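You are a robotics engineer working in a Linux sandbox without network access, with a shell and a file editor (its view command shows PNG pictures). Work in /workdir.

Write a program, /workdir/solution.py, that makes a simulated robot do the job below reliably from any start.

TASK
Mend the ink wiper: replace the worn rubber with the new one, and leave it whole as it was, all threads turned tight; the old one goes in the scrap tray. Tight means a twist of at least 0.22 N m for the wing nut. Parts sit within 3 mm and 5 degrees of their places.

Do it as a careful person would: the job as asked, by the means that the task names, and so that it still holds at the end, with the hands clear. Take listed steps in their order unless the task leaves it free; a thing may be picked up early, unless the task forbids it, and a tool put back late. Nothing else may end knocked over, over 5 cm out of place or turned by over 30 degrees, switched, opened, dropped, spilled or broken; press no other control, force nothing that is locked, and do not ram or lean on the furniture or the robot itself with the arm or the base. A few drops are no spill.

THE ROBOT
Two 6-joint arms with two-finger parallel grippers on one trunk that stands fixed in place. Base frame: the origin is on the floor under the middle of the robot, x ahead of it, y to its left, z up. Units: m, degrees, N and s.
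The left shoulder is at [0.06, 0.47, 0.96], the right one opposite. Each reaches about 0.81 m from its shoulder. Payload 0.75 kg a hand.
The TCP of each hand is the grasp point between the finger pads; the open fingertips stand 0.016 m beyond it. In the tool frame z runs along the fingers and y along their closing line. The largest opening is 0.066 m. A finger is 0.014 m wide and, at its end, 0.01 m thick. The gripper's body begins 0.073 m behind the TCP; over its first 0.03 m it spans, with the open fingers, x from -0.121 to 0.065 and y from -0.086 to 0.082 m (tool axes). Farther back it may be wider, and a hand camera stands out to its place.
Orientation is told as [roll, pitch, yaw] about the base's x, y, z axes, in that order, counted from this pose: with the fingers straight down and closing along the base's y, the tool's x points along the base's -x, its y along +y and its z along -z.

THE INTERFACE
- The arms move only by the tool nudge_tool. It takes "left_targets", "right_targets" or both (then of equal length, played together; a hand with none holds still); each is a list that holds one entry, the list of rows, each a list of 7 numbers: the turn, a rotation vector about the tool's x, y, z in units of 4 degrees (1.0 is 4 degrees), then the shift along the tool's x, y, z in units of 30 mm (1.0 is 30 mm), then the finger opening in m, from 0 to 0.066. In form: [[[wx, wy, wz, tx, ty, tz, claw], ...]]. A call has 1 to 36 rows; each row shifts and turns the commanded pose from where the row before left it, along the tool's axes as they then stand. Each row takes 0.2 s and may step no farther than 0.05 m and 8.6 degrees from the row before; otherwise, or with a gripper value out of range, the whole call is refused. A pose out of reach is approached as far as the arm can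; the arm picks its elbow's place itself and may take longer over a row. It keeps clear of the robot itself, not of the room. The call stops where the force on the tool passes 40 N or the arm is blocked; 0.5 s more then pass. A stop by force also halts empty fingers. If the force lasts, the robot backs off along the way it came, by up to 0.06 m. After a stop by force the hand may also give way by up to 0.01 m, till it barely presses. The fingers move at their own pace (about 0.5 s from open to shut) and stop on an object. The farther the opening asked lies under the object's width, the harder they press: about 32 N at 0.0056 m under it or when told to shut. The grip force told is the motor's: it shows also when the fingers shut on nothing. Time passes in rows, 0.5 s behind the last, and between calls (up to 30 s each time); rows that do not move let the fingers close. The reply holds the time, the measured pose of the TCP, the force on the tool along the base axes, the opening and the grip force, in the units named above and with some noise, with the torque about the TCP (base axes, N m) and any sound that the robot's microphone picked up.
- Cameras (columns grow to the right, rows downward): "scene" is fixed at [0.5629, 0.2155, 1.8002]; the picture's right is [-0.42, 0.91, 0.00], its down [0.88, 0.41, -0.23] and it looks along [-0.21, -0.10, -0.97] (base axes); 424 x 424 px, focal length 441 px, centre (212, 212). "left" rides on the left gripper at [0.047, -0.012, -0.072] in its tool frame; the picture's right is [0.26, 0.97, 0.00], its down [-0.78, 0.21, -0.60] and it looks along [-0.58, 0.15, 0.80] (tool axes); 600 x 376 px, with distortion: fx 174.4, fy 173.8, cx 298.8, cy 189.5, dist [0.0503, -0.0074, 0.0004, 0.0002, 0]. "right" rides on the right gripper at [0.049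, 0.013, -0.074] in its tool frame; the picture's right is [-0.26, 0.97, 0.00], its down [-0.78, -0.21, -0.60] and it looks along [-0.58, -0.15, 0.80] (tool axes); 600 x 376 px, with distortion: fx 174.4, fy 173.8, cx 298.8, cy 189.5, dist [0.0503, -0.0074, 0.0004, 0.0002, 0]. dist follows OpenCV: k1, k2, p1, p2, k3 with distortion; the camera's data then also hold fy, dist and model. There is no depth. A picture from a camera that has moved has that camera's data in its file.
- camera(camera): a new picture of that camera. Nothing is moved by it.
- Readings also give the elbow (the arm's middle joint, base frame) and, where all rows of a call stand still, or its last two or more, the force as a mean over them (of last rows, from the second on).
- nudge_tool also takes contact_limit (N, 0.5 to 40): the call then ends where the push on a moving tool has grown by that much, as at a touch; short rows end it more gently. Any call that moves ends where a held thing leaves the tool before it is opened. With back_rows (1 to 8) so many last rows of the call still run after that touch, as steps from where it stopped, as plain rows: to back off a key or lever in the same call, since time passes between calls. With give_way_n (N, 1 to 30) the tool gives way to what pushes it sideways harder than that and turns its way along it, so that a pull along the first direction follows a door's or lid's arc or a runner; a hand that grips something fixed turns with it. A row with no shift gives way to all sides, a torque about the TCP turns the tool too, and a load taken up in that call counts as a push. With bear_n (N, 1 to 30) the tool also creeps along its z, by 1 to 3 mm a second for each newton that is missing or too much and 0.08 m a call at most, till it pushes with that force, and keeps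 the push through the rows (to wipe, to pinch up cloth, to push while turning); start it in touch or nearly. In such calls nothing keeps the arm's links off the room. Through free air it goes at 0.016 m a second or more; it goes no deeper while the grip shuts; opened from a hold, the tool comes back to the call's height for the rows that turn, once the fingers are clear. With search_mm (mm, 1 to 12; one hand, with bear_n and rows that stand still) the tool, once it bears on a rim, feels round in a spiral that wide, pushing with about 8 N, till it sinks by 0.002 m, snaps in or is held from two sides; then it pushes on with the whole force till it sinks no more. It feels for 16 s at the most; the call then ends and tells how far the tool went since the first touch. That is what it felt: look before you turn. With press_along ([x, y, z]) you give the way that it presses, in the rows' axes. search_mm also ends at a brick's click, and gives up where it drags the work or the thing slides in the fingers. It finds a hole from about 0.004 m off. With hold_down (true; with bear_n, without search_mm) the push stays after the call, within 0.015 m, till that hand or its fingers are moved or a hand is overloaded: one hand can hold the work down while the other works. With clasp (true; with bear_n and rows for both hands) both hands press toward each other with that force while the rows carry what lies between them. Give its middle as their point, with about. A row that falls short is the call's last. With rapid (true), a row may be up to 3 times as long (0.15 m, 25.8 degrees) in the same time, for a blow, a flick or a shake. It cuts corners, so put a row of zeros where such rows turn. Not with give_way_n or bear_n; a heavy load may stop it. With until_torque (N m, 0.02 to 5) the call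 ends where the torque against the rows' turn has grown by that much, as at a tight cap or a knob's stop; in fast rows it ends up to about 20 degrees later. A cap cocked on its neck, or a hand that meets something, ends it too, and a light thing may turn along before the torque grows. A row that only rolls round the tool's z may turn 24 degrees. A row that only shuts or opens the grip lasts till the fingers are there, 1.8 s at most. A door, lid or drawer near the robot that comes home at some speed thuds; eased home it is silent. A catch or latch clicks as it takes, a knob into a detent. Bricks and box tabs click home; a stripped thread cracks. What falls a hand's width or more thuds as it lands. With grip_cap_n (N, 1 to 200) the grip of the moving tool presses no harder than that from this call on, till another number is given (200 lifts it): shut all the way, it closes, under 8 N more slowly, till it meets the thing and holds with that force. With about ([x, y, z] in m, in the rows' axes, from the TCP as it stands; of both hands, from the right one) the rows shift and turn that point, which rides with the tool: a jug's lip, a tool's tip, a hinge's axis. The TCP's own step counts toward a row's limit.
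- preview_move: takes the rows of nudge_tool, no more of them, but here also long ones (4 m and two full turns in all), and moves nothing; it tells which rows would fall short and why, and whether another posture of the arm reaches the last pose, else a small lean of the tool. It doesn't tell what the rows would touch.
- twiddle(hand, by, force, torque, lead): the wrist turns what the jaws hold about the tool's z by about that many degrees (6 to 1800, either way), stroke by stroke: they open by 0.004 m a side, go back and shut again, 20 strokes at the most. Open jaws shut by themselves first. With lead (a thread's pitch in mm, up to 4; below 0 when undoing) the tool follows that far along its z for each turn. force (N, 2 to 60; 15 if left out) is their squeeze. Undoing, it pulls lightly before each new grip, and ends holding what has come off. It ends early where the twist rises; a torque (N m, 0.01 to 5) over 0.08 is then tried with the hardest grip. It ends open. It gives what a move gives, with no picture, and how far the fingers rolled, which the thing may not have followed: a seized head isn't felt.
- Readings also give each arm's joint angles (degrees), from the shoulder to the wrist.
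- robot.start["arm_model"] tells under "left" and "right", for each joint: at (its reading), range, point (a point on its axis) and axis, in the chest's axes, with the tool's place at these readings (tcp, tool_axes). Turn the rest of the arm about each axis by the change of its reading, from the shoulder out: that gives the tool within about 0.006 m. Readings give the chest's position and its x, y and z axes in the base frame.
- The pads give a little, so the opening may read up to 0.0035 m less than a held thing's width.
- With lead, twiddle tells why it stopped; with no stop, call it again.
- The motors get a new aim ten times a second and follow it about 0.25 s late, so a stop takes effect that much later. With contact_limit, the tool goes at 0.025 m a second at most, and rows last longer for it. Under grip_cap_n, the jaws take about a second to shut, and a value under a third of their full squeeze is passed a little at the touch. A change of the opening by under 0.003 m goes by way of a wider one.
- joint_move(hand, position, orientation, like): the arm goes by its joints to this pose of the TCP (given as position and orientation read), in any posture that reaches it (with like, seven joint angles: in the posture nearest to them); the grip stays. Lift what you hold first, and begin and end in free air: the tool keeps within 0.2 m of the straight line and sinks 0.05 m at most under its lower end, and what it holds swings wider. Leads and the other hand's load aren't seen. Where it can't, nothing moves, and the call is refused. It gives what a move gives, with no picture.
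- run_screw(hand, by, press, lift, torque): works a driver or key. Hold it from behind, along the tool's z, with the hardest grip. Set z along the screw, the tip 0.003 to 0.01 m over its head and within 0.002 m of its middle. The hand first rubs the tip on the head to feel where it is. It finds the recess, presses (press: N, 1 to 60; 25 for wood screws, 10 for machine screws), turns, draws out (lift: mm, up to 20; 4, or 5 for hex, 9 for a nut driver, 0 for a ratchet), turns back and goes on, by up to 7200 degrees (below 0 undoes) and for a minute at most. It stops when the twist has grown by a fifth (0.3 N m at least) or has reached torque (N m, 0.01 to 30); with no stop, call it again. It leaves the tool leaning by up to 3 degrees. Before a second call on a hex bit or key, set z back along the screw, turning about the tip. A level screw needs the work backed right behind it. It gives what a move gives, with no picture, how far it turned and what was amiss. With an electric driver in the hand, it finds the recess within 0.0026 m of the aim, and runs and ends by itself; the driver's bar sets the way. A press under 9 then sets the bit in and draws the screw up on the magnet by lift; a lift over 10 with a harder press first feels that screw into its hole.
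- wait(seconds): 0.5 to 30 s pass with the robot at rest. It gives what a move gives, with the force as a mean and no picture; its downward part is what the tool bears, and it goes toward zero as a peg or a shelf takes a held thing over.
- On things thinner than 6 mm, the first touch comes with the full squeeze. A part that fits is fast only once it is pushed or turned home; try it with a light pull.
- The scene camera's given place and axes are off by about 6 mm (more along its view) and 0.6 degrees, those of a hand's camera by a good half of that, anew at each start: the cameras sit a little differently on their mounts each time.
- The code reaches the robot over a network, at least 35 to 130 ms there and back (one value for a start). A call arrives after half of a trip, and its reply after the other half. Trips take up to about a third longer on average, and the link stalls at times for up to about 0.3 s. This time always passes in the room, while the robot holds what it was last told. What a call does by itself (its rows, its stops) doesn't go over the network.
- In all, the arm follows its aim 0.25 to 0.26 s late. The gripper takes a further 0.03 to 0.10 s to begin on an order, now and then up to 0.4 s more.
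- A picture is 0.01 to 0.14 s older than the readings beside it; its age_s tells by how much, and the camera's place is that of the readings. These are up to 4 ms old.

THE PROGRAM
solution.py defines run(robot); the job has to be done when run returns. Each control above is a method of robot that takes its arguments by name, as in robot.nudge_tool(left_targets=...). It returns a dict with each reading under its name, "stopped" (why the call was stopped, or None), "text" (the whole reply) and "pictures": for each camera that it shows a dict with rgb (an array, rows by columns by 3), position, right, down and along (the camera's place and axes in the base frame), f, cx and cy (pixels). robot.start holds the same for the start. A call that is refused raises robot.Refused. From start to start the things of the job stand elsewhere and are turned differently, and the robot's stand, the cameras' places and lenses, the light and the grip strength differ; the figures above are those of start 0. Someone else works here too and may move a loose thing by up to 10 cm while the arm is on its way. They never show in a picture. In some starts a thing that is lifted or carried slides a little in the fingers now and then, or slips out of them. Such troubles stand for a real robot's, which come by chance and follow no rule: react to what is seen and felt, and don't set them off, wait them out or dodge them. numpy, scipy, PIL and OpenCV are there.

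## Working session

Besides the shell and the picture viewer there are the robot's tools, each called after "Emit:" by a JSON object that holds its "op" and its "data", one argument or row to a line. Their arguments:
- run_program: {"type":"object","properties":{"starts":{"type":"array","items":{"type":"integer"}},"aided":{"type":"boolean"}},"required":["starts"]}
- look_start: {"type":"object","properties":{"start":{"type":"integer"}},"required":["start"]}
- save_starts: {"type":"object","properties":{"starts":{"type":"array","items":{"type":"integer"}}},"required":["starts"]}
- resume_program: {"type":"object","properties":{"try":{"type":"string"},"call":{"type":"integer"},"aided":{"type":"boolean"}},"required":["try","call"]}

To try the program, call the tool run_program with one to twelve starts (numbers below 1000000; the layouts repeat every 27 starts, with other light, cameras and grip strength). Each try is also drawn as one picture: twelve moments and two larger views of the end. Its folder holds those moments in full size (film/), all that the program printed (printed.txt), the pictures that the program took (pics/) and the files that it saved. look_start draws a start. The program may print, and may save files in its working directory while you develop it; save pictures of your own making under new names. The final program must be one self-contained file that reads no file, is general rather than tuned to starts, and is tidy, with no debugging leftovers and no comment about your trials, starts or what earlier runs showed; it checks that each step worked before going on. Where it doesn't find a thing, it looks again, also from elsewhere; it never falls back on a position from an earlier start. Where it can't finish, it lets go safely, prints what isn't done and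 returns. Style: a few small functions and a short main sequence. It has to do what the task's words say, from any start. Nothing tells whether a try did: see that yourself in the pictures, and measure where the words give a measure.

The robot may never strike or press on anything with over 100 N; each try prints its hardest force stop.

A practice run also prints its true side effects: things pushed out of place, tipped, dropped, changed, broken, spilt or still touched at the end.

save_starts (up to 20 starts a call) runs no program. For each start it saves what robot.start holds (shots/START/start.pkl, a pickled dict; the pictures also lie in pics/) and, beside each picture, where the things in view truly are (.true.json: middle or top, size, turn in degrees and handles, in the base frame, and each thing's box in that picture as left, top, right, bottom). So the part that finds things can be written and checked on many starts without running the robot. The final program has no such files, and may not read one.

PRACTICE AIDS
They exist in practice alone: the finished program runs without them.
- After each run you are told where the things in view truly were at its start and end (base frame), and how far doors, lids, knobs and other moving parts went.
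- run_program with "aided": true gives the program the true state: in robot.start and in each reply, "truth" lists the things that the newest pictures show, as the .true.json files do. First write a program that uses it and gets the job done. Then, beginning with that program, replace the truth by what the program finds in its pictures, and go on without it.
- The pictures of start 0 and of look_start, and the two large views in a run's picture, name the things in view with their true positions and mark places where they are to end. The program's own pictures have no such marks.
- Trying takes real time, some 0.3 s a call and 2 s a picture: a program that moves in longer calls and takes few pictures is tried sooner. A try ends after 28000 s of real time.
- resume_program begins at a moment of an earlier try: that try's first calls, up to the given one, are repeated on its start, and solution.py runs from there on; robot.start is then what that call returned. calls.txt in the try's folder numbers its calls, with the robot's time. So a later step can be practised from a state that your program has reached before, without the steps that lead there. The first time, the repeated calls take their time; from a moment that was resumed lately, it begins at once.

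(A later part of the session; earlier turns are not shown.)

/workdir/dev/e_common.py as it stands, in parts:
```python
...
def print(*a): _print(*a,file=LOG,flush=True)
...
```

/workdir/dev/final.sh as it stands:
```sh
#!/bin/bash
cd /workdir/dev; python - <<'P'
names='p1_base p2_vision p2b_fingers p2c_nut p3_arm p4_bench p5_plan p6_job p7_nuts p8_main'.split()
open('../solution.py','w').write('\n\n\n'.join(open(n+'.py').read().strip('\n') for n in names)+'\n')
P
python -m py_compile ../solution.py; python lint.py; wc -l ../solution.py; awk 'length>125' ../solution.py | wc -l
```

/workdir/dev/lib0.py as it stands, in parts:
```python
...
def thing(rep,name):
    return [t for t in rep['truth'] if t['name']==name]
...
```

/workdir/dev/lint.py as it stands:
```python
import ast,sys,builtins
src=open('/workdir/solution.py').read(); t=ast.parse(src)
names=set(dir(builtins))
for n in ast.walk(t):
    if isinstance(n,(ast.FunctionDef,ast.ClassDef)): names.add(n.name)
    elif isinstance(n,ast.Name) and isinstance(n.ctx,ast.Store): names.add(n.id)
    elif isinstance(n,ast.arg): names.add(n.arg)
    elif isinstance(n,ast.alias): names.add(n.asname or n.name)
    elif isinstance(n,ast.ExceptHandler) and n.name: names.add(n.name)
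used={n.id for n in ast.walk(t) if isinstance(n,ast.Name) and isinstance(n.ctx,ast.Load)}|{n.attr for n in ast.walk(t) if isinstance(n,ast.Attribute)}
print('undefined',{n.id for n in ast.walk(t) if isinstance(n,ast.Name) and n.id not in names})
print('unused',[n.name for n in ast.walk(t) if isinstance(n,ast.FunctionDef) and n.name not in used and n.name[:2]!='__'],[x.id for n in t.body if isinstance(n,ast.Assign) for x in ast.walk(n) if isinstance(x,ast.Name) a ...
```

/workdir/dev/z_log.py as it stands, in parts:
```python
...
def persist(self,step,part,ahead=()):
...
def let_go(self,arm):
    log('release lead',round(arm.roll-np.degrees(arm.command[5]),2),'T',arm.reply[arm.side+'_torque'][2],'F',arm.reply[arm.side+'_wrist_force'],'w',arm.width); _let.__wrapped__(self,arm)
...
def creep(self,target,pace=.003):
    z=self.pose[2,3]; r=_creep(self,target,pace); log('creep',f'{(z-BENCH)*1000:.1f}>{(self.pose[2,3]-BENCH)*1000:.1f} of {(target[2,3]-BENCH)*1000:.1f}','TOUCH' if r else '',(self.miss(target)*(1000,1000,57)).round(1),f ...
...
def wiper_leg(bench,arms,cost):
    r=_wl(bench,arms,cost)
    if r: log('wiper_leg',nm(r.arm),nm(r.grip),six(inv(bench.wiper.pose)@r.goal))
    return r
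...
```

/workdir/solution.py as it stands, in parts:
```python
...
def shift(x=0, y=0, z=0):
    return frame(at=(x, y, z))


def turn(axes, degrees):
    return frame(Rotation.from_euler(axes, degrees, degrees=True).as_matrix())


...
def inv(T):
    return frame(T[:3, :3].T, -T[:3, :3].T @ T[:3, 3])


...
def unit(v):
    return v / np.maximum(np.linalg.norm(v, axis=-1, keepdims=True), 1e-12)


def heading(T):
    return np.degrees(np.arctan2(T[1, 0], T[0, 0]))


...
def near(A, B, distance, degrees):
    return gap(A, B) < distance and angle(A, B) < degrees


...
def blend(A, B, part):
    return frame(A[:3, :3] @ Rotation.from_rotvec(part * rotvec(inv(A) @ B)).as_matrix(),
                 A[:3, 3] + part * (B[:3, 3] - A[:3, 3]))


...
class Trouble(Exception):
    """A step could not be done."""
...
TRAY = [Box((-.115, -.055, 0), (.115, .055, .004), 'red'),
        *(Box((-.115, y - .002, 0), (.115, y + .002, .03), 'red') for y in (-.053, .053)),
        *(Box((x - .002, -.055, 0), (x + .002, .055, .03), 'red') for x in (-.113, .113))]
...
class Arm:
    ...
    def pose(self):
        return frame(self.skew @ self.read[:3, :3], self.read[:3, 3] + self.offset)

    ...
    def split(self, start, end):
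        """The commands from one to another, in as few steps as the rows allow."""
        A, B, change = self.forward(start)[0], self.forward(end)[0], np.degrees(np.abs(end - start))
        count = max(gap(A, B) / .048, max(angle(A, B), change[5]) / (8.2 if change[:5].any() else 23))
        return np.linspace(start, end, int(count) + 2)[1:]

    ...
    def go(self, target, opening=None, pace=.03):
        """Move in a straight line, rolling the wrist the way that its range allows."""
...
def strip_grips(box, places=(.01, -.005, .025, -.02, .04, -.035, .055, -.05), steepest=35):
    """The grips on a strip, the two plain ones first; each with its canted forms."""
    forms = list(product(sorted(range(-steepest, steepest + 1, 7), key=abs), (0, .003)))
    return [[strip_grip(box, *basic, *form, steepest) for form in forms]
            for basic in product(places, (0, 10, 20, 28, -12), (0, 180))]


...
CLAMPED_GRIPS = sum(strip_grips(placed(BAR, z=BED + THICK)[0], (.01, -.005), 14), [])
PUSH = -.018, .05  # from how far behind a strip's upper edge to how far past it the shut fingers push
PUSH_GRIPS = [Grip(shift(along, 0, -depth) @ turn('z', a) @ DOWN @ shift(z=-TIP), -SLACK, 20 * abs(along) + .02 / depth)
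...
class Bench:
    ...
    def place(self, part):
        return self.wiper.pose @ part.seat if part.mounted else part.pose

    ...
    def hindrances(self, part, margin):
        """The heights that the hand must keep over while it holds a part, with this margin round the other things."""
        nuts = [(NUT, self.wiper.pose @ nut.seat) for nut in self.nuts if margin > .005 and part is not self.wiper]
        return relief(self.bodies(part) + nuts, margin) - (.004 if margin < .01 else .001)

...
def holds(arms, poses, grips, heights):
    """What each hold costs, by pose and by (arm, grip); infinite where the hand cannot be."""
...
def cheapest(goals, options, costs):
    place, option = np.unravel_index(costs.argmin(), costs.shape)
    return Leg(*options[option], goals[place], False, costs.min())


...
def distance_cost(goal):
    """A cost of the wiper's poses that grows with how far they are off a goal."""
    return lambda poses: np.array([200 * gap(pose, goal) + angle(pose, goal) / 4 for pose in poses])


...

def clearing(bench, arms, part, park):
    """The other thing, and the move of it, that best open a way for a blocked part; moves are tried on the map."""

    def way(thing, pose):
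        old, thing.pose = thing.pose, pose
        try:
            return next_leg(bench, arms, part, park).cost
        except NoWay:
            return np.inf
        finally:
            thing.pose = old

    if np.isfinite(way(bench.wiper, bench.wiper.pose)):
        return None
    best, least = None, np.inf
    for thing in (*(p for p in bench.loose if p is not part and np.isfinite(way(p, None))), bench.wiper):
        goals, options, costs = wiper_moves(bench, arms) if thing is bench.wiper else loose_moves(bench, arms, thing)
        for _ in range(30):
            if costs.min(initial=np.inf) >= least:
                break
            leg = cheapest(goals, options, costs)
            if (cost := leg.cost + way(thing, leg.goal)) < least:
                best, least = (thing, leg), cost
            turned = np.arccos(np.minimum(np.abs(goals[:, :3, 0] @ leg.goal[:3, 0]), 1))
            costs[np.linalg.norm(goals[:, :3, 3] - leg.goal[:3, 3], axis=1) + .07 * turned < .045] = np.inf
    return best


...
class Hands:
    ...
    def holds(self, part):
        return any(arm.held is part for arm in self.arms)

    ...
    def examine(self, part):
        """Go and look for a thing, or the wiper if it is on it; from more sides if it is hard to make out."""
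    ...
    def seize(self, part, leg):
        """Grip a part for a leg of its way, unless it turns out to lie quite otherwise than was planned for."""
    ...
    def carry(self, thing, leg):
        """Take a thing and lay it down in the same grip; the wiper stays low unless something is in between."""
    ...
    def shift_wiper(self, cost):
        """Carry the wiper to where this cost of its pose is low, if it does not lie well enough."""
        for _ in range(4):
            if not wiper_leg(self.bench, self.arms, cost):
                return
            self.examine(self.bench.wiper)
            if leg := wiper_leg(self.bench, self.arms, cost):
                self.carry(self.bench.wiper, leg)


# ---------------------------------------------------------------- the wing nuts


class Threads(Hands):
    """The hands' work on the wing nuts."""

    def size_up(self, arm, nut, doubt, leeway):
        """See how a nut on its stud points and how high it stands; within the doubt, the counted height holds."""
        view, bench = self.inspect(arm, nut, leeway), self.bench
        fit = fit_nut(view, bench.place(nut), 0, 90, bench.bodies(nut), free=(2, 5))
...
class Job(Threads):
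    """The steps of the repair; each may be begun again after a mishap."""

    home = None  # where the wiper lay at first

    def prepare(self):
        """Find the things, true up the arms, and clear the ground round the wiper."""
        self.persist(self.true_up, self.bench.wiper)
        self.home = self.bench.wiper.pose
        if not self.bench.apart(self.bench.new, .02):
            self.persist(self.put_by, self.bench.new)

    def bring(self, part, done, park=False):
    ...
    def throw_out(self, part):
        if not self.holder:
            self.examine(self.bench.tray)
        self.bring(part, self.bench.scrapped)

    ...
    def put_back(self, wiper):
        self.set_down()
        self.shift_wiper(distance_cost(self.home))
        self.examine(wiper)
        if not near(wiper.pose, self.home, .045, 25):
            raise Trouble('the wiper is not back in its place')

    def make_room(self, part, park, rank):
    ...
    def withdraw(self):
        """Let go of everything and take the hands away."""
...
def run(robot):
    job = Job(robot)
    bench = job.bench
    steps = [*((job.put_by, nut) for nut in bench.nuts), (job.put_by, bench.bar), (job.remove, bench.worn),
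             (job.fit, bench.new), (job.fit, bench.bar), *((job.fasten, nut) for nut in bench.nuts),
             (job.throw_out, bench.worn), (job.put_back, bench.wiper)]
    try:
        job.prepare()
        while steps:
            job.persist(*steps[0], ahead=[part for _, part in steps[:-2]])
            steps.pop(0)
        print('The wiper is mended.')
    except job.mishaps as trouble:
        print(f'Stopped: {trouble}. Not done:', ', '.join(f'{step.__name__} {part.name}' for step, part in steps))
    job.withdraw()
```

```bash
cd /workdir/dev; python - <<'E'
import glob
mods='p1_base p2_vision p2b_fingers p2c_nut p3_arm p4_bench p5_plan p6_job p7_nuts p8_main'.split()
def sub(a,b):
    hit=[m for m in mods if a in open(m+'.py').read()]
    assert len(hit)==1,(a,hit)
    s=open(hit[0]+'.py').read(); assert s.count(a)==1,a
    open(hit[0]+'.py','w').write(s.replace(a,b))
sub("""PUSH = -.018, .05""","""WALL_GRIPS = [forms[0] for wall in TRAY[1:3] for forms in strip_grips(wall._replace(low=(*wall.low[:2], .018)))]
PUSH = -.018, .05""")
sub('''def clearing(bench''','''def tray_leg(bench, arms, goal):
    """The move that slides the tray to a pose by one of its long walls, or as much of the way as a hand can."""
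    tray = bench.tray
    goals = [blend(tray.pose, goal, part) for part in (1, .75, .5)]
    costs = holds(arms, [tray.pose, *goals], WALL_GRIPS, bench.hindrances(tray, .005))
    leg = cheapest(goals, list(product(arms, WALL_GRIPS)), costs[0] + costs[1:] + 3 * np.arange(3)[:, None])
    if np.isinf(leg.cost):
        raise Trouble('the scrap tray is out of reach')
    return leg


def clearing(bench''')
sub('''            if leg := wiper_leg(self.bench, self.arms, cost):
                self.carry(self.bench.wiper, leg)
''','''            if leg := wiper_leg(self.bench, self.arms, cost):
                self.carry(self.bench.wiper, leg)

    def shift_tray(self, goal):
        """Slide the tray toward a pose, with the worn rubber in it."""
        tray, worn = self.bench.tray, self.bench.worn
        if self.seize(tray, leg := tray_leg(self.bench, self.arms, goal)):
            target = leg.goal @ inv(leg.arm.hold)
            leg.arm.go(shift(z=.003) @ target, pace=.006)
            worn.pose = leg.goal @ inv(tray.pose) @ worn.pose
            leg.arm.creep(target)
            self.let_go(leg.arm)
''')
sub('''    home = None  # where the wiper lay at first
''','''    homes = None  # where the wiper and the tray lay at first
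''')
sub('''        self.home = self.bench.wiper.pose
''','''        self.persist(self.examine, self.bench.tray)
        self.homes = {thing: thing.pose for thing in (self.bench.wiper, self.bench.tray)}
''')
sub('''        self.shift_wiper(distance_cost(self.home))
        self.examine(wiper)
        if not near(wiper.pose, self.home, .045, 25):
            raise Trouble('the wiper is not back in its place')
''','''        self.shift_wiper(distance_cost(self.homes[wiper]))
        self.examine(wiper)
        if not near(wiper.pose, self.homes[wiper], .045, 25):
            raise Trouble('the wiper is not back in its place')

    def straighten(self, tray):
        """See that the tray has the worn rubber in it, and slide it back if it has been pushed from its place."""
        for _ in range(4):
            self.throw_out(self.bench.worn)
            if near(tray.pose, self.homes[tray], .03, 18):
                return
            self.shift_tray(self.homes[tray])
        raise Trouble('the scrap tray is not back in its place')
''')
sub('''(job.throw_out, bench.worn), (job.put_back, bench.wiper)]''','''(job.throw_out, bench.worn), (job.put_back, bench.wiper), (job.straighten, bench.tray)]''')
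sub('''steps[:-2]''','''steps[:-3]''')
E
grep -n "self.home\b\|job.home" *.py | grep -v "^e\|^an" | head; cat z_log.py | head -80; nproc
cat > x_tray.py <<'E'


def run(robot):
    job = Job(robot)
    bench = job.bench
    say = lambda s, T: print(s, T[:3, 3].round(3), round(heading(T), 1), 't', job.arms[0].reply['t'], job.arms[1].reply['t'])
    close = job.close_on
    def close_on(arm, part, width):
        try:
            close(arm, part, width)
        finally:
            print('closed on', part.name, arm.side, arm.width)
    job.close_on = close_on
    try:
        job.prepare()
        home = job.homes[bench.tray]
        say('home', home)
        bench.worn = bench.new
        job.persist(job.throw_out, bench.worn)
        say('rubber in', bench.tray.pose)
        out = unit(home[:2, 3] - bench.wiper.pose[:2, 3])
        job.persist(lambda part: (job.examine(part), job.shift_tray(shift(*.065 * out) @ home @ turn('z', 14))), bench.tray)
        job.persist(job.examine, bench.tray)
        say('pushed', bench.tray.pose)
        job.persist(job.straighten, bench.tray)
        say('back', bench.tray.pose)
    except job.mishaps as trouble:
        print('Stopped', trouble)
    job.withdraw()
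E
./final.sh; cat x_tray.py >> ../solution.py; python -m py_compile ../solution.py
```

```text
plansim2.py:60:        b=self.bench; out.append(f'home {gap(b.wiper.pose,self.home)*1000:.0f},{angle(b.wiper.pose,self.home):.0f}')
z_res.py:15:    job.home=shift(.485,.014,BENCH)@turn('z',-114)@shift(y=-.02375)
# ---- development logging (not part of the final program)
import pickle, functools, time as _time, traceback
np.set_printoptions(suppress=True,linewidth=220,precision=1)
LOG=open('log.txt','w'); DEPTH=[0]; J=[None]; SHOTS=[]; SENDS=[]; CALLS=[0]; TRUTH={}; LAST=[None]; CLOCK=[0]
def six(T): return np.r_[T[:3,3]*1000,np.degrees(rotvec(T))].round(1)
def log(*a): LOG.write(f'{CLOCK[0]:4.0f} c{CALLS[0]:<4d} '+' '*DEPTH[0]+' '.join(map(str,a))+'\n'); LOG.flush()
def nm(x): return f'{x.arm.side} g{x.grip.cost:.1f}' if isinstance(x,Leg) else x.side if isinstance(x,Arm) else x.name+('' if x.boxes is not NUT else str(int(x.seat[0,3]>0))) if isinstance(x,Part) else f'g{x.cost:.1f}' if isinstance(x,Grip) else str(x) if isinstance(x,(int,float,bool)) else getattr(x,'__name__','')
def tpose(t):
    dy={'wiper handle':None,'worn rubber':.0115,'new rubber':.0115}.get(t['name'],0)
    return shift(*t['centre'])@turn('z',t['yaw'])@shift(y=dy or 0)
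def trs(*names): return ' '.join(f"{t['name'].split()[0]}{(np.array(t['centre'])*1000).round(1)}y{t.get('yaw')}t{t.get('tilt')}" for n in names for t in TRUTH.get(n,[]))
class Spy:
    def __init__(s,r): s.r=r; s.start=SAVED['start'] if RESUME else r.start; s.Refused=r.Refused
    def __getattr__(s,k):
        f=getattr(s.r,k)
        def g(**kw):
            CALLS[0]+=1; rep=f(**kw); LAST[0]=rep; CLOCK[0]=rep.get('t',CLOCK[0])
            if rep.get('truth'):
                for n in {t['name'] for t in rep['truth']}: TRUTH[n]=[t for t in rep['truth'] if t['name']==n]
            if rep.get('stopped'): log('STOP',rep['stopped'][:110])
            for l in rep.get('text','').split('\n'):
                if 'sound' in l or 'heard' in l: log('SOUND',l[:100])
            return rep
        return g
def traced(cls,name,after=None,before=True):
    f=getattr(cls,name)
    @functools.wraps(f)
    def g(self,*a,**k):
        if before: log(name,*[nm(x) for x in a]); DEPTH[0]+=1
        try: r=f(self,*a,**k)
        except Trouble as e:
            if not getattr(e,'told',0): log('TROUBLE',e); e.told=1
            raise
        finally: DEPTH[0]-=before
        if after: log(name,'->',after(self,r,*a))
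        return r
    setattr(cls,name,g)
for n in 'survey take topple lay seat examine unscrew start_nut run_down tighten approach poise free_hands'.split(): traced(Job,n)
_persist=Job.persist
def persist(self,step,part,ahead=()):
    J[0]=self; STEP[0]+=1
    if RESUME and STEP[0]==1:
        for p,q in zip(self.bench.parts,SAVED['first']): p.pose=q
    if STEP[0]==2: FIRST.extend(p.pose for p in self.bench.parts)
    if RESUME and STEP[0]<SAVED['step']: return
    if RESUME and STEP[0]==SAVED['step']:
        for p,d in zip(self.bench.parts,SAVED['parts']): p.__dict__.update(d)
        for a,d in zip(self.arms,SAVED['arms']): a.__dict__.update(d)
        self.bench.edge=SAVED['edge']; CALLS[0]=SAVED['call']
    pickle.dump(dict(step=STEP[0],call=CALLS[0],edge=self.bench.edge,first=FIRST,start={k:v for k,v in self.robot.start.items() if k!='truth'},parts=[{k:getattr(p,k) for k in('pose','seat','mounted','lost')} for p in self.bench.parts],arms=[{k:getattr(a,k) for k in('skew','offset','bias','mount','adrift','command','opening','q','read','width')} for a in self.arms]),open(f'state{CALLS[0]}.pkl','wb'))
    log('=====',step.__name__,nm(part)); return _persist(self,step,part,ahead)
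Job.persist=persist
STEP=[0]; FIRST=[]; SAVED=pickle.load(open(RESUME,'rb')) if RESUME else None
def plain(x): return [plain(y) for y in x] if isinstance(x,(list,tuple)) else {k:plain(v) for k,v in x.items()} if isinstance(x,dict) else x
FIT=[None]
_fe,_fn=fit_edges,fit_nut
def fit_edges(*a,**k): f=_fe(*a,**k); FIT.append(f); return f
def fit_nut(*a,**k): f=_fn(*a,**k); FIT.append(f); return f
def best():
    fs=[f for f in FIT if f]; FIT.clear()
    if not fs: return ''
    f=max(fs,key=lambda f:f.share*f.count); return f's{f.share:.2f} n{f.count:.0f} k{len(fs)}'
_locate=Bench.locate
def locate(self,view,part,others,*a):
    FIT.clear(); SHOTS[-1]['fits'].append(('locate',part.name,self.shape(part),part.pose,others,view.pose))
    f=_locate(self,view,part,others,*a); p=f.pose; k=len(FIT); FIT.clear()
    SHOTS[-1]['found'].append((self.shape(part),p,view.pose)); log('locate',nm(part),six(inv(part.pose)@p),f's{f.share:.2f} n{f.count:.0f} k{k}',*([six(p)[[0,1,2,5]],trs(part.name)] if part is not self.wiper else [])); return f
Bench.locate=locate
_regard=Job.regard
def regard(self,arm,view):
    FIT.clear(); h=arm.hold; SHOTS[-1]['fits'].append(('regard',arm.held.name,self.bench.shape(arm.held),arm.pose@h,self.others(arm,arm.held),view.pose))
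    try: _regard(self,arm,view)
    finally:
        SHOTS[-1]['found'].append((self.bench.shape(arm.held),arm.pose@arm.hold,view.pose))
        log('regard',six(inv(h)@arm.hold),best(),'rel',six(inv(self.bench.wiper.pose)@arm.pose@arm.hold),'true',rel(arm.held))
Job.regard=regard
def rel(part):
    if 'wiper handle' not in TRUTH or part.name not in TRUTH: return ''
    w=TRUTH['wiper handle'][0]; W=shift(*w['centre'][:2],BENCH)@turn('z',w['yaw'])@shift(y=-.02375)
    return ' '.join(f"{six(inv(W)@tpose(t))[[0,1,2,5]]}t{t['tilt']}" for t in TRUTH[part.name])
2
undefined set()
unused [] []
1972 ../solution.py
0
```

Emit:
{"op": "run_program", "data": {
  "starts": [1039,40,49,39,1018,1030]
}}

```text
start 1039: the program ran to its end; ended at 479 s after 376 calls; force stops 0; side effects: none; picture: runs/052_start1039/film.png
truly, at the start (base frame, m): wiper handle middle [0.461, 0.078, 0.767], turned -77.0 degrees; new rubber middle [0.542, 0.386, 0.762], turned -16.0 degrees; clamp bar middle [0.438, 0.073, 0.772], turned -77.0 degrees; wing nut middle [0.425, 0.126, 0.785], turned -77.0 degrees; wing nut middle [0.451, 0.019, 0.785], turned -77.0 degrees; worn rubber middle [0.427, 0.07, 0.764], turned -77.0 degrees; tray top [0.54, -0.128, 0.754], turned -105.0 degrees; spares board middle [0.473, 0.368, 0.759], turned -101.0 degrees; scrap tray middle [0.54, -0.128, 0.765], turned -105.0 degrees; rubber band middle [0.559, -0.281, 0.751], turned -90.0 degrees; cord offcut middle [0.611, -0.282, 0.752]; rubber band middle [0.58, -0.355, 0.754], turned -90.0 degrees; rubber band middle [0.582, -0.351, 0.752], turned -90.0 degrees; rubber band middle [0.589, -0.35, 0.755], turned -90.0 degrees; rubber band middle [0.588, -0.349, 0.751], turned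 -90.0 degrees; jar lid middle [0.664, -0.326, 0.813], turned -90.0 degrees
truly, at the end (base frame, m): wiper handle middle [0.543, 0.112, 0.767], turned -68.0 degrees; new rubber middle [0.535, -0.123, 0.758], turned 166.0 degrees; clamp bar middle [0.521, 0.103, 0.772], turned -68.0 degrees; wing nut middle [0.5, 0.154, 0.785], turned -68.0 degrees; wing nut middle [0.541, 0.052, 0.785], turned -68.0 degrees; worn rubber middle [0.51, 0.099, 0.764], turned -68.0 degrees; tray top [0.537, -0.126, 0.754], turned -105.0 degrees; cardboard sheet middle [0.475, -0.44, 0.752], turned -90.0 degrees; spares board middle [0.473, 0.368, 0.759], turned -101.0 degrees; masking tape wad middle [0.594, -0.479, 0.759], turned -138.0 degrees; cardboard disc middle [0.583, -0.41, 0.751], turned -90.0 degrees
home [ 0.532 -0.119  0.75 ] -14.9 t 23.6 42.5
Beginning again: there is no way to move the new rubber
closed on wiper left 0.0254
closed on new rubber left 0.0489
closed on new rubber right 0.0492
rubber in [ 0.532 -0.119  0.75 ] -15.1 t 208.6 265.9
Beginning again: the scrap tray is not where it was
Beginning again: the scrap tray is not where it was
Beginning again: the scrap tray is not where it was
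closed on scrap tray right 0.0022
pushed [ 0.537 -0.182  0.75 ] -0.0 t 313.7 369.4
Beginning again: the scrap tray is not where it was
Beginning again: the scrap tray is not where it was
Beginning again: the scrap tray is not where it was
closed on scrap tray right 0.0022
back [ 0.529 -0.117  0.75 ] -14.7 t 418.0 467.7

start 40: the program ran to its end; ended at 491 s after 370 calls; force stops 0; side effects: none; picture: runs/052_start40/film.png
truly, at the start (base frame, m): wiper handle middle [0.461, 0.078, 0.767], turned -77.0 degrees; new rubber middle [0.542, 0.386, 0.762], turned -16.0 degrees; clamp bar middle [0.438, 0.073, 0.772], turned -77.0 degrees; wing nut middle [0.425, 0.126, 0.785], turned -77.0 degrees; wing nut middle [0.451, 0.019, 0.785], turned -77.0 degrees; worn rubber middle [0.427, 0.07, 0.764], turned -77.0 degrees; tray top [0.54, -0.128, 0.754], turned -105.0 degrees; spares board middle [0.473, 0.368, 0.759], turned -101.0 degrees; foam offcut middle [0.735, 0.394, 0.752]; scrap tray middle [0.54, -0.128, 0.765], turned -105.0 degrees; flowered cloth middle [0.743, 0.461, 0.753]; cloth scrap middle [0.626, 0.558, 0.751]
truly, at the end (base frame, m): wiper handle middle [0.542, 0.111, 0.767], turned -68.0 degrees; new rubber middle [0.539, -0.124, 0.758], turned 167.0 degrees; clamp bar middle [0.52, 0.102, 0.772], turned -68.0 degrees; wing nut middle [0.5, 0.153, 0.785], turned -68.0 degrees; wing nut middle [0.541, 0.051, 0.785], turned -68.0 degrees; worn rubber middle [0.51, 0.098, 0.764], turned -68.0 degrees; tray top [0.541, -0.127, 0.754], turned -104.0 degrees; cardboard sheet middle [0.475, -0.44, 0.752], turned -90.0 degrees; spares board middle [0.473, 0.368, 0.759], turned -101.0 degrees; masking tape wad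 middle [0.532, -0.415, 0.758], turned -115.0 degrees; bottle cap middle [0.654, -0.453, 0.89], turned -162.0 degrees; rubber band middle [0.586, -0.463, 0.752], turned -90.0 degrees; masking tape wad middle [0.594, -0.479, 0.759], turned -138.0 degrees; cardboard disc middle [0.583, -0.41, 0.751], turned -90.0 degrees
home [ 0.546 -0.13   0.75 ] -14.7 t 23.8 46.8
Beginning again: there is no way to move the new rubber
closed on wiper left 0.0252
closed on new rubber left 0.049
closed on new rubber right 0.0492
rubber in [ 0.545 -0.13   0.75 ] -15.1 t 212.5 269.2
Beginning again: the scrap tray is not where it was
Beginning again: the scrap tray is not where it was
Beginning again: the scrap tray is not where it was
closed on scrap tray right 0.0021
pushed [ 0.554 -0.19   0.75 ] 0.4 t 323.4 379.6
Beginning again: the scrap tray is not where it was
Beginning again: the scrap tray is not where it was
Beginning again: the scrap tray is not where it was
closed on scrap tray right 0.0023
back [ 0.545 -0.129  0.75 ] -13.7 t 429.0 479.5

start 49: the program ran to its end; ended at 409 s after 317 calls; force stops 0; side effects: none; picture: runs/052_start49/film.png
truly, at the start (base frame, m): wiper handle middle [0.464, 0.04, 0.767], turned -71.0 degrees; new rubber middle [0.511, 0.267, 0.765], turned 92.0 degrees; clamp bar middle [0.442, 0.033, 0.772], turned -71.0 degrees; wing nut middle [0.425, 0.085, 0.785], turned -71.0 degrees; wing nut middle [0.46, -0.019, 0.785], turned -71.0 degrees; worn rubber middle [0.431, 0.029, 0.764], turned -71.0 degrees; tray top [0.476, -0.223, 0.754], turned -115.0 degrees; spares board middle [0.441, 0.28, 0.759], turned -98.0 degrees; scrap tray middle [0.476, -0.223, 0.765], turned -115.0 degrees; rubber band middle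 [0.508, -0.381, 0.751], turned -90.0 degrees; cloth scrap middle [0.576, 0.458, 0.751]; foam offcut middle [0.685, 0.294, 0.752]; flowered cloth middle [0.693, 0.361, 0.753]; cord offcut middle [0.561, -0.382, 0.752]
truly, at the end (base frame, m): wiper handle middle [0.464, 0.04, 0.767], turned -71.0 degrees; new rubber middle [0.473, -0.231, 0.758], turned -26.0 degrees; clamp bar middle [0.442, 0.033, 0.772], turned -71.0 degrees; wing nut middle [0.425, 0.085, 0.785], turned -71.0 degrees; wing nut middle [0.46, -0.019, 0.785], turned -71.0 degrees; worn rubber middle [0.431, 0.029, 0.764], turned -71.0 degrees; tray top [0.475, -0.229, 0.754], turned -115.0 degrees; cardboard sheet middle [0.425, -0.54, 0.752], turned -90.0 degrees; masking tape wad middle [0.482, -0.515, 0.758], turned -115.0 degrees; bottle cap middle [0.604, -0.553, 0.89], turned -162.0 degrees; cardboard disc middle [0.533, -0.51, 0.751], turned -90.0 degrees; rubber band middle [0.53, -0.455, 0.754], turned -90.0 degrees; rubber band middle [0.536, -0.563, 0.752], turned -90.0 degrees; rubber band middle [0.532, -0.451, 0.752], turned -90.0 degrees; rubber band middle [0.539, -0.45, 0.755], turned -90.0 degrees; rubber band middle [0.508, -0.381, 0.751], turned -90.0 degrees
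home [ 0.477 -0.222  0.75 ] -23.4 t 25.0 43.8
closed on new rubber left 0.0495
closed on new rubber right 0.0491
rubber in [ 0.478 -0.222  0.75 ] -23.2 t 120.2 198.7
Beginning again: the scrap tray is not where it was
Beginning again: the scrap tray is not where it was
Beginning again: the scrap tray is not where it was
closed on scrap tray right 0.0024
pushed [ 0.481 -0.288  0.75 ] -10.7 t 249.6 306.3
Beginning again: the scrap tray is not where it was
closed on scrap tray right 0.0024
back [ 0.475 -0.228  0.75 ] -23.7 t 329.1 397.4

start 39: the program ran to its end; ended at 213 s after 194 calls; force stops 0; side effects: none; picture: runs/052_start39/film.png
truly, at the start (base frame, m): wiper handle middle [0.435, -0.047, 0.767], turned -43.0 degrees; new rubber middle [0.288, 0.116, 0.764], turned 91.0 degrees; clamp bar middle [0.42, -0.064, 0.772], turned -43.0 degrees; wing nut middle [0.379, -0.027, 0.785], turned -43.0 degrees; wing nut middle [0.46, -0.102, 0.785], turned -43.0 degrees; worn rubber middle [0.412, -0.073, 0.764], turned -43.0 degrees; tray top [0.416, -0.328, 0.754], turned -81.0 degrees; spares board middle [0.369, 0.217, 0.759], turned -93.0 degrees; scrap tray middle [0.416, -0.328, 0.765], turned -81.0 degrees; foam offcut middle [0.635, 0.194, 0.752]; flowered cloth middle [0.643, 0.261, 0.753]; cord offcut middle [0.511, -0.482, 0.752]; jar lid middle [0.564, -0.526, 0.813], turned -90.0 degrees
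truly, at the end (base frame, m): wiper handle middle [0.435, -0.047, 0.767], turned -43.0 degrees; new rubber middle [0.409, -0.337, 0.758], turned 6.0 degrees; clamp bar middle [0.42, -0.064, 0.772], turned -43.0 degrees; wing nut middle [0.379, -0.027, 0.785], turned -43.0 degrees; wing nut middle [0.46, -0.102, 0.785], turned -43.0 degrees; worn rubber middle [0.412, -0.073, 0.764], turned -43.0 degrees; tray top [0.411, -0.329, 0.754], turned -81.0 degrees; cardboard sheet middle [0.375, -0.64, 0.752], turned -90.0 degrees; masking tape wad middle [0.432, -0.615, 0.758], turned -115.0 degrees; rubber band middle [0.458, -0.481, 0.751], turned -90.0 degrees; bottle cap middle [0.554, -0.653, 0.89], turned -162.0 degrees; rubber band middle [0.48, -0.555, 0.754], turned -90.0 degrees; rubber band middle [0.482, -0.551, 0.752], turned -90.0 degrees; rubber band middle [0.489, -0.55, 0.755], turned -90.0 degrees; rubber band middle [0.488, -0.549, 0.751], turned -90.0 degrees; cardboard disc middle [0.483, -0.61, 0.751], turned -90.0 degrees
home [ 0.401 -0.323  0.75 ] 10.3 t 25.0 41.5
closed on new rubber right 0.0493
rubber in [ 0.402 -0.323  0.75 ] 10.2 t 25.0 103.3
Beginning again: the scrap tray is not where it was
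closed on scrap tray right 0.0023
pushed [ 0.399 -0.39   0.75 ] 23.9 t 114.3 154.1
Beginning again: the scrap tray is not where it was
closed on scrap tray right 0.0026
back [ 0.396 -0.324  0.75 ] 10.0 t 166.3 203.0

start 1018: the program ran to its end; ended at 279 s after 250 calls; force stops 0; side effects: none; picture: runs/052_start1018/film.png
truly, at the start (base frame, m): wiper handle middle [0.455, 0.079, 0.767], turned -130.0 degrees; new rubber middle [0.399, 0.392, 0.769], turned 158.0 degrees; clamp bar middle [0.437, 0.093, 0.772], turned -130.0 degrees; wing nut middle [0.472, 0.136, 0.785], turned -130.0 degrees; wing nut middle [0.402, 0.051, 0.785], turned -130.0 degrees; worn rubber middle [0.428, 0.101, 0.764], turned -130.0 degrees; tray top [0.399, -0.182, 0.754], turned -79.0 degrees; scrap tray middle [0.399, -0.182, 0.765], turned -79.0 degrees; rubber band middle [0.459, -0.331, 0.751], turned -90.0 degrees; spares board middle [0.389, 0.344, 0.759], turned -82.0 degrees; cord offcut middle [0.511, -0.332, 0.752]; jar lid middle [0.564, -0.376, 0.813], turned -90.0 degrees; rubber band middle [0.489, -0.4, 0.755], turned -90.0 degrees; pigment jar middle [0.564, -0.376, 0.784], turned -90.0 degrees
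truly, at the end (base frame, m): wiper handle middle [0.455, 0.079, 0.767], turned -130.0 degrees; new rubber middle [0.398, -0.187, 0.758], turned 11.0 degrees; clamp bar middle [0.437, 0.093, 0.772], turned -130.0 degrees; wing nut middle [0.472, 0.136, 0.785], turned -130.0 degrees; wing nut middle [0.402, 0.051, 0.785], turned -130.0 degrees; worn rubber middle [0.428, 0.101, 0.764], turned -130.0 degrees; tray top [0.396, -0.186, 0.754], turned -79.0 degrees; cardboard sheet middle [0.375, -0.49, 0.752], turned -90.0 degrees; masking tape wad middle [0.432, -0.465, 0.758], turned -115.0 degrees; bottle cap middle [0.554, -0.503, 0.89], turned -162.0 degrees; spares board middle [0.389, 0.344, 0.759], turned -82.0 degrees; rubber band middle [0.486, -0.513, 0.752], turned -90.0 degrees; cardboard disc middle [0.483, -0.46, 0.751], turned -90.0 degrees; masking tape wad middle [0.494, -0.529, 0.759], turned -138.0 degrees; rubber band middle [0.48, -0.405, 0.754], turned -90.0 degrees; rubber band middle [0.482, -0.401, 0.752], turned -90.0 degrees
home [ 0.402 -0.194  0.75 ] 12.4 t 24.2 41.9
closed on new rubber left 0.0489
closed on new rubber right 0.0493
rubber in [ 0.402 -0.195  0.75 ] 12.4 t 102.4 153.9
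Beginning again: the scrap tray is not where it was
closed on scrap tray right 0.0022
pushed [ 0.389 -0.264  0.75 ] 26.7 t 166.4 216.8
Beginning again: the scrap tray is not where it was
closed on scrap tray right 0.0024
back [ 0.399 -0.199  0.75 ] 11.7 t 229.5 268.2

start 1030: the program ran to its end; ended at 338 s after 276 calls; force stops 0; side effects: none; picture: runs/052_start1030/film.png
truly, at the start (base frame, m): wiper handle middle [0.408, 0.033, 0.767], turned -75.0 degrees; new rubber middle [0.469, 0.241, 0.772], turned -48.0 degrees; clamp bar middle [0.385, 0.027, 0.772], turned -75.0 degrees; wing nut middle [0.371, 0.08, 0.785], turned -75.0 degrees; wing nut middle [0.4, -0.026, 0.785], turned -75.0 degrees; worn rubber middle [0.374, 0.024, 0.764], turned -75.0 degrees; tray top [0.443, -0.182, 0.754], turned -82.0 degrees; scrap tray middle [0.443, -0.182, 0.765], turned -82.0 degrees; spares board middle [0.455, 0.326, 0.759], turned -104.0 degrees
truly, at the end (base frame, m): wiper handle middle [0.408, 0.033, 0.767], turned -75.0 degrees; new rubber middle [0.428, -0.183, 0.758], turned -173.0 degrees; clamp bar middle [0.385, 0.027, 0.772], turned -75.0 degrees; wing nut middle [0.371, 0.08, 0.785], turned -75.0 degrees; wing nut middle [0.4, -0.026, 0.785], turned -75.0 degrees; worn rubber middle [0.374, 0.024, 0.764], turned -75.0 degrees; tray top [0.438, -0.181, 0.754], turned -83.0 degrees; cardboard sheet middle [0.425, -0.49, 0.752], turned -90.0 degrees; bottle cap middle [0.604, -0.503, 0.89], turned -162.0 degrees; spares board middle [0.455, 0.326, 0.759], turned -104.0 degrees; masking tape wad middle [0.544, -0.529, 0.759], turned -138.0 degrees; ink bottle middle [0.604, -0.503, 0.822], turned -162.0 degrees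; rubber band middle [0.508, -0.331, 0.751], turned -90.0 degrees; bottle cap middle [0.672, -0.545, 0.89], turned -162.0 degrees; jar lid middle [0.614, -0.376, 0.813], turned -90.0 degrees; cord offcut middle [0.561, -0.332, 0.752]
home [ 0.443 -0.179  0.75 ] 7.8 t 26.4 45.9
closed on new rubber left 0.0496
closed on new rubber right 0.0496
rubber in [ 0.444 -0.178  0.75 ] 7.9 t 119.5 185.0
Beginning again: the scrap tray is not where it was
closed on scrap tray right 0.0021
pushed [ 0.456 -0.244  0.75 ] 21.5 t 198.4 260.2
Beginning again: the scrap tray is not where it was
closed on scrap tray right 0.0025
back [ 0.438 -0.178  0.75 ] 7.5 t 274.3 327.0
```

```bash
cd /workdir; for d in runs/052_*; do echo $d $(ls $d/pics | grep -c png) $(stat -c '%y' $d/solution.py | cut -c12-19) $(ls -tr --time-style=full-iso -l $d/pics | awk 'NR==2{print substr($7,1,8)} END{print substr($7,1,8)}') $(stat -c '%y' $d/film.png | cut -c12-19); done; for d in runs/051_*; do echo $d $(wc -l < $d/calls.txt) $(grep -c camera $d/calls.txt) $(stat -c '%y' $d/solution.py | cut -c12-19) $(stat -c '%y' $d/film.png | cut -c12-19); done; uptime; ps aux --sort=-%cpu | head -5 | cut -c1-150; grep -n -A1 camera runs/052_start39/calls.txt | tail -40 | tr '\n' ';'
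```

```text
runs/052_start1018 46 12:07:01 00:00:00 00:00:00 00:00:00
runs/052_start1030 46 12:07:03 00:00:00 00:00:00 00:00:00
runs/052_start1039 67 12:06:23 00:00:00 00:00:00 00:00:00
runs/052_start39 42 12:06:22 00:00:00 00:00:00 00:00:00
runs/052_start40 70 12:06:25 00:00:00 00:00:00 00:00:00
runs/052_start49 56 12:06:23 00:00:00 00:00:00 00:00:00
runs/051_start1036 1428 161 07:50:04 00:00:00
runs/051_start1037 1375 146 07:48:39 00:00:00
runs/051_start1038 1283 138 07:49:21 00:00:00
runs/051_start1039 1506 167 07:50:04 00:00:00
runs/051_start1040 1308 135 07:48:38 00:00:00
runs/051_start1041 1277 140 07:49:21 00:00:00
runs/051_start1042 1456 157 07:50:05 00:00:00
runs/051_start1043 1713 178 07:48:38 00:00:00
runs/051_start1044 1320 140 07:50:02 00:00:00
runs/051_start1045 1308 140 07:48:39 00:00:00
runs/051_start1046 1335 141 07:49:21 00:00:00
runs/051_start1047 1390 145 07:49:22 00:00:00
 12:28:34 up 30 min,  0 users,  load average: 0.01, 0.05, 0.14
USER       PID %CPU %MEM    VSZ   RSS TTY      STAT START   TIME COMMAND
agent     2593  3.7  0.0   5508  2728 ?        S    12:28   0:00 bash /dev/fd/3
root         1  1.2  0.3  65204 12888 ?        S<Ll 11:58   0:22 /process_api --firecracker-init --addr 0.0.0.0:2024 --max-ws-buffer-size 32768 --bloc
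root       432  0.3  0.0      0     0 ?        I    11:58   0:06 [kdamond.0]
96-96 113.5 s nudge_tool;--;103:103 120.5 s camera;104-104 123.6 s nudge_tool;105:105 123.6 s camera;106-106 125.6 s nudge_tool;107:107 125.6 s camera;108-108 127.3 s nudge_tool;109:109 127.3 s camera;110-110 128.4 s nudge_tool;--;133:133 151.4 s camera;134-134 154.1 s nudge_tool;135:135 154.2 s camera;136-136 156.7 s nudge_tool;--;138:138 157.5 s camera;139-139 160.2 s nudge_tool;140:140 160.2 s camera;141-141 161.7 s nudge_tool;142:142 161.8 s camera;143-143 164.2 s nudge_tool;144:144 164.2 s camera;145-145 165.5 s nudge_tool;--;152:152 172.2 s camera;153-153 174.8 s nudge_tool;154:154 174.9 s camera;155-155 176.4 s nudge_tool;156:156 176.4 s camera;157-157 178.5 s nudge_tool;158:158 178.5 s camera;159-159 180.2 s nudge_tool;160:160 180.2 s camera;161-161 181.2 s nudge_tool;--;182:182 201.5 s camera;183-183 203.0 s nudge_tool;184:184 203.1 s camera;185-185 204.2 s nudge_tool;
```

```bash
cd /workdir/dev; ./final.sh >/dev/null; cp ../solution.py old/solution_v40_tray_step.py; cp old/solution_v39.py ../solution.py; cd ..; for d in runs/051_*; do cmp solution.py $d/solution.py || echo DIFFERS $d; done; python -m py_compile solution.py && echo compiles; wc -l solution.py; grep -c "^def run" solution.py; grep -n "open(\|pickle\|truth" solution.py
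```

```text
compiles
1940 solution.py
1
```

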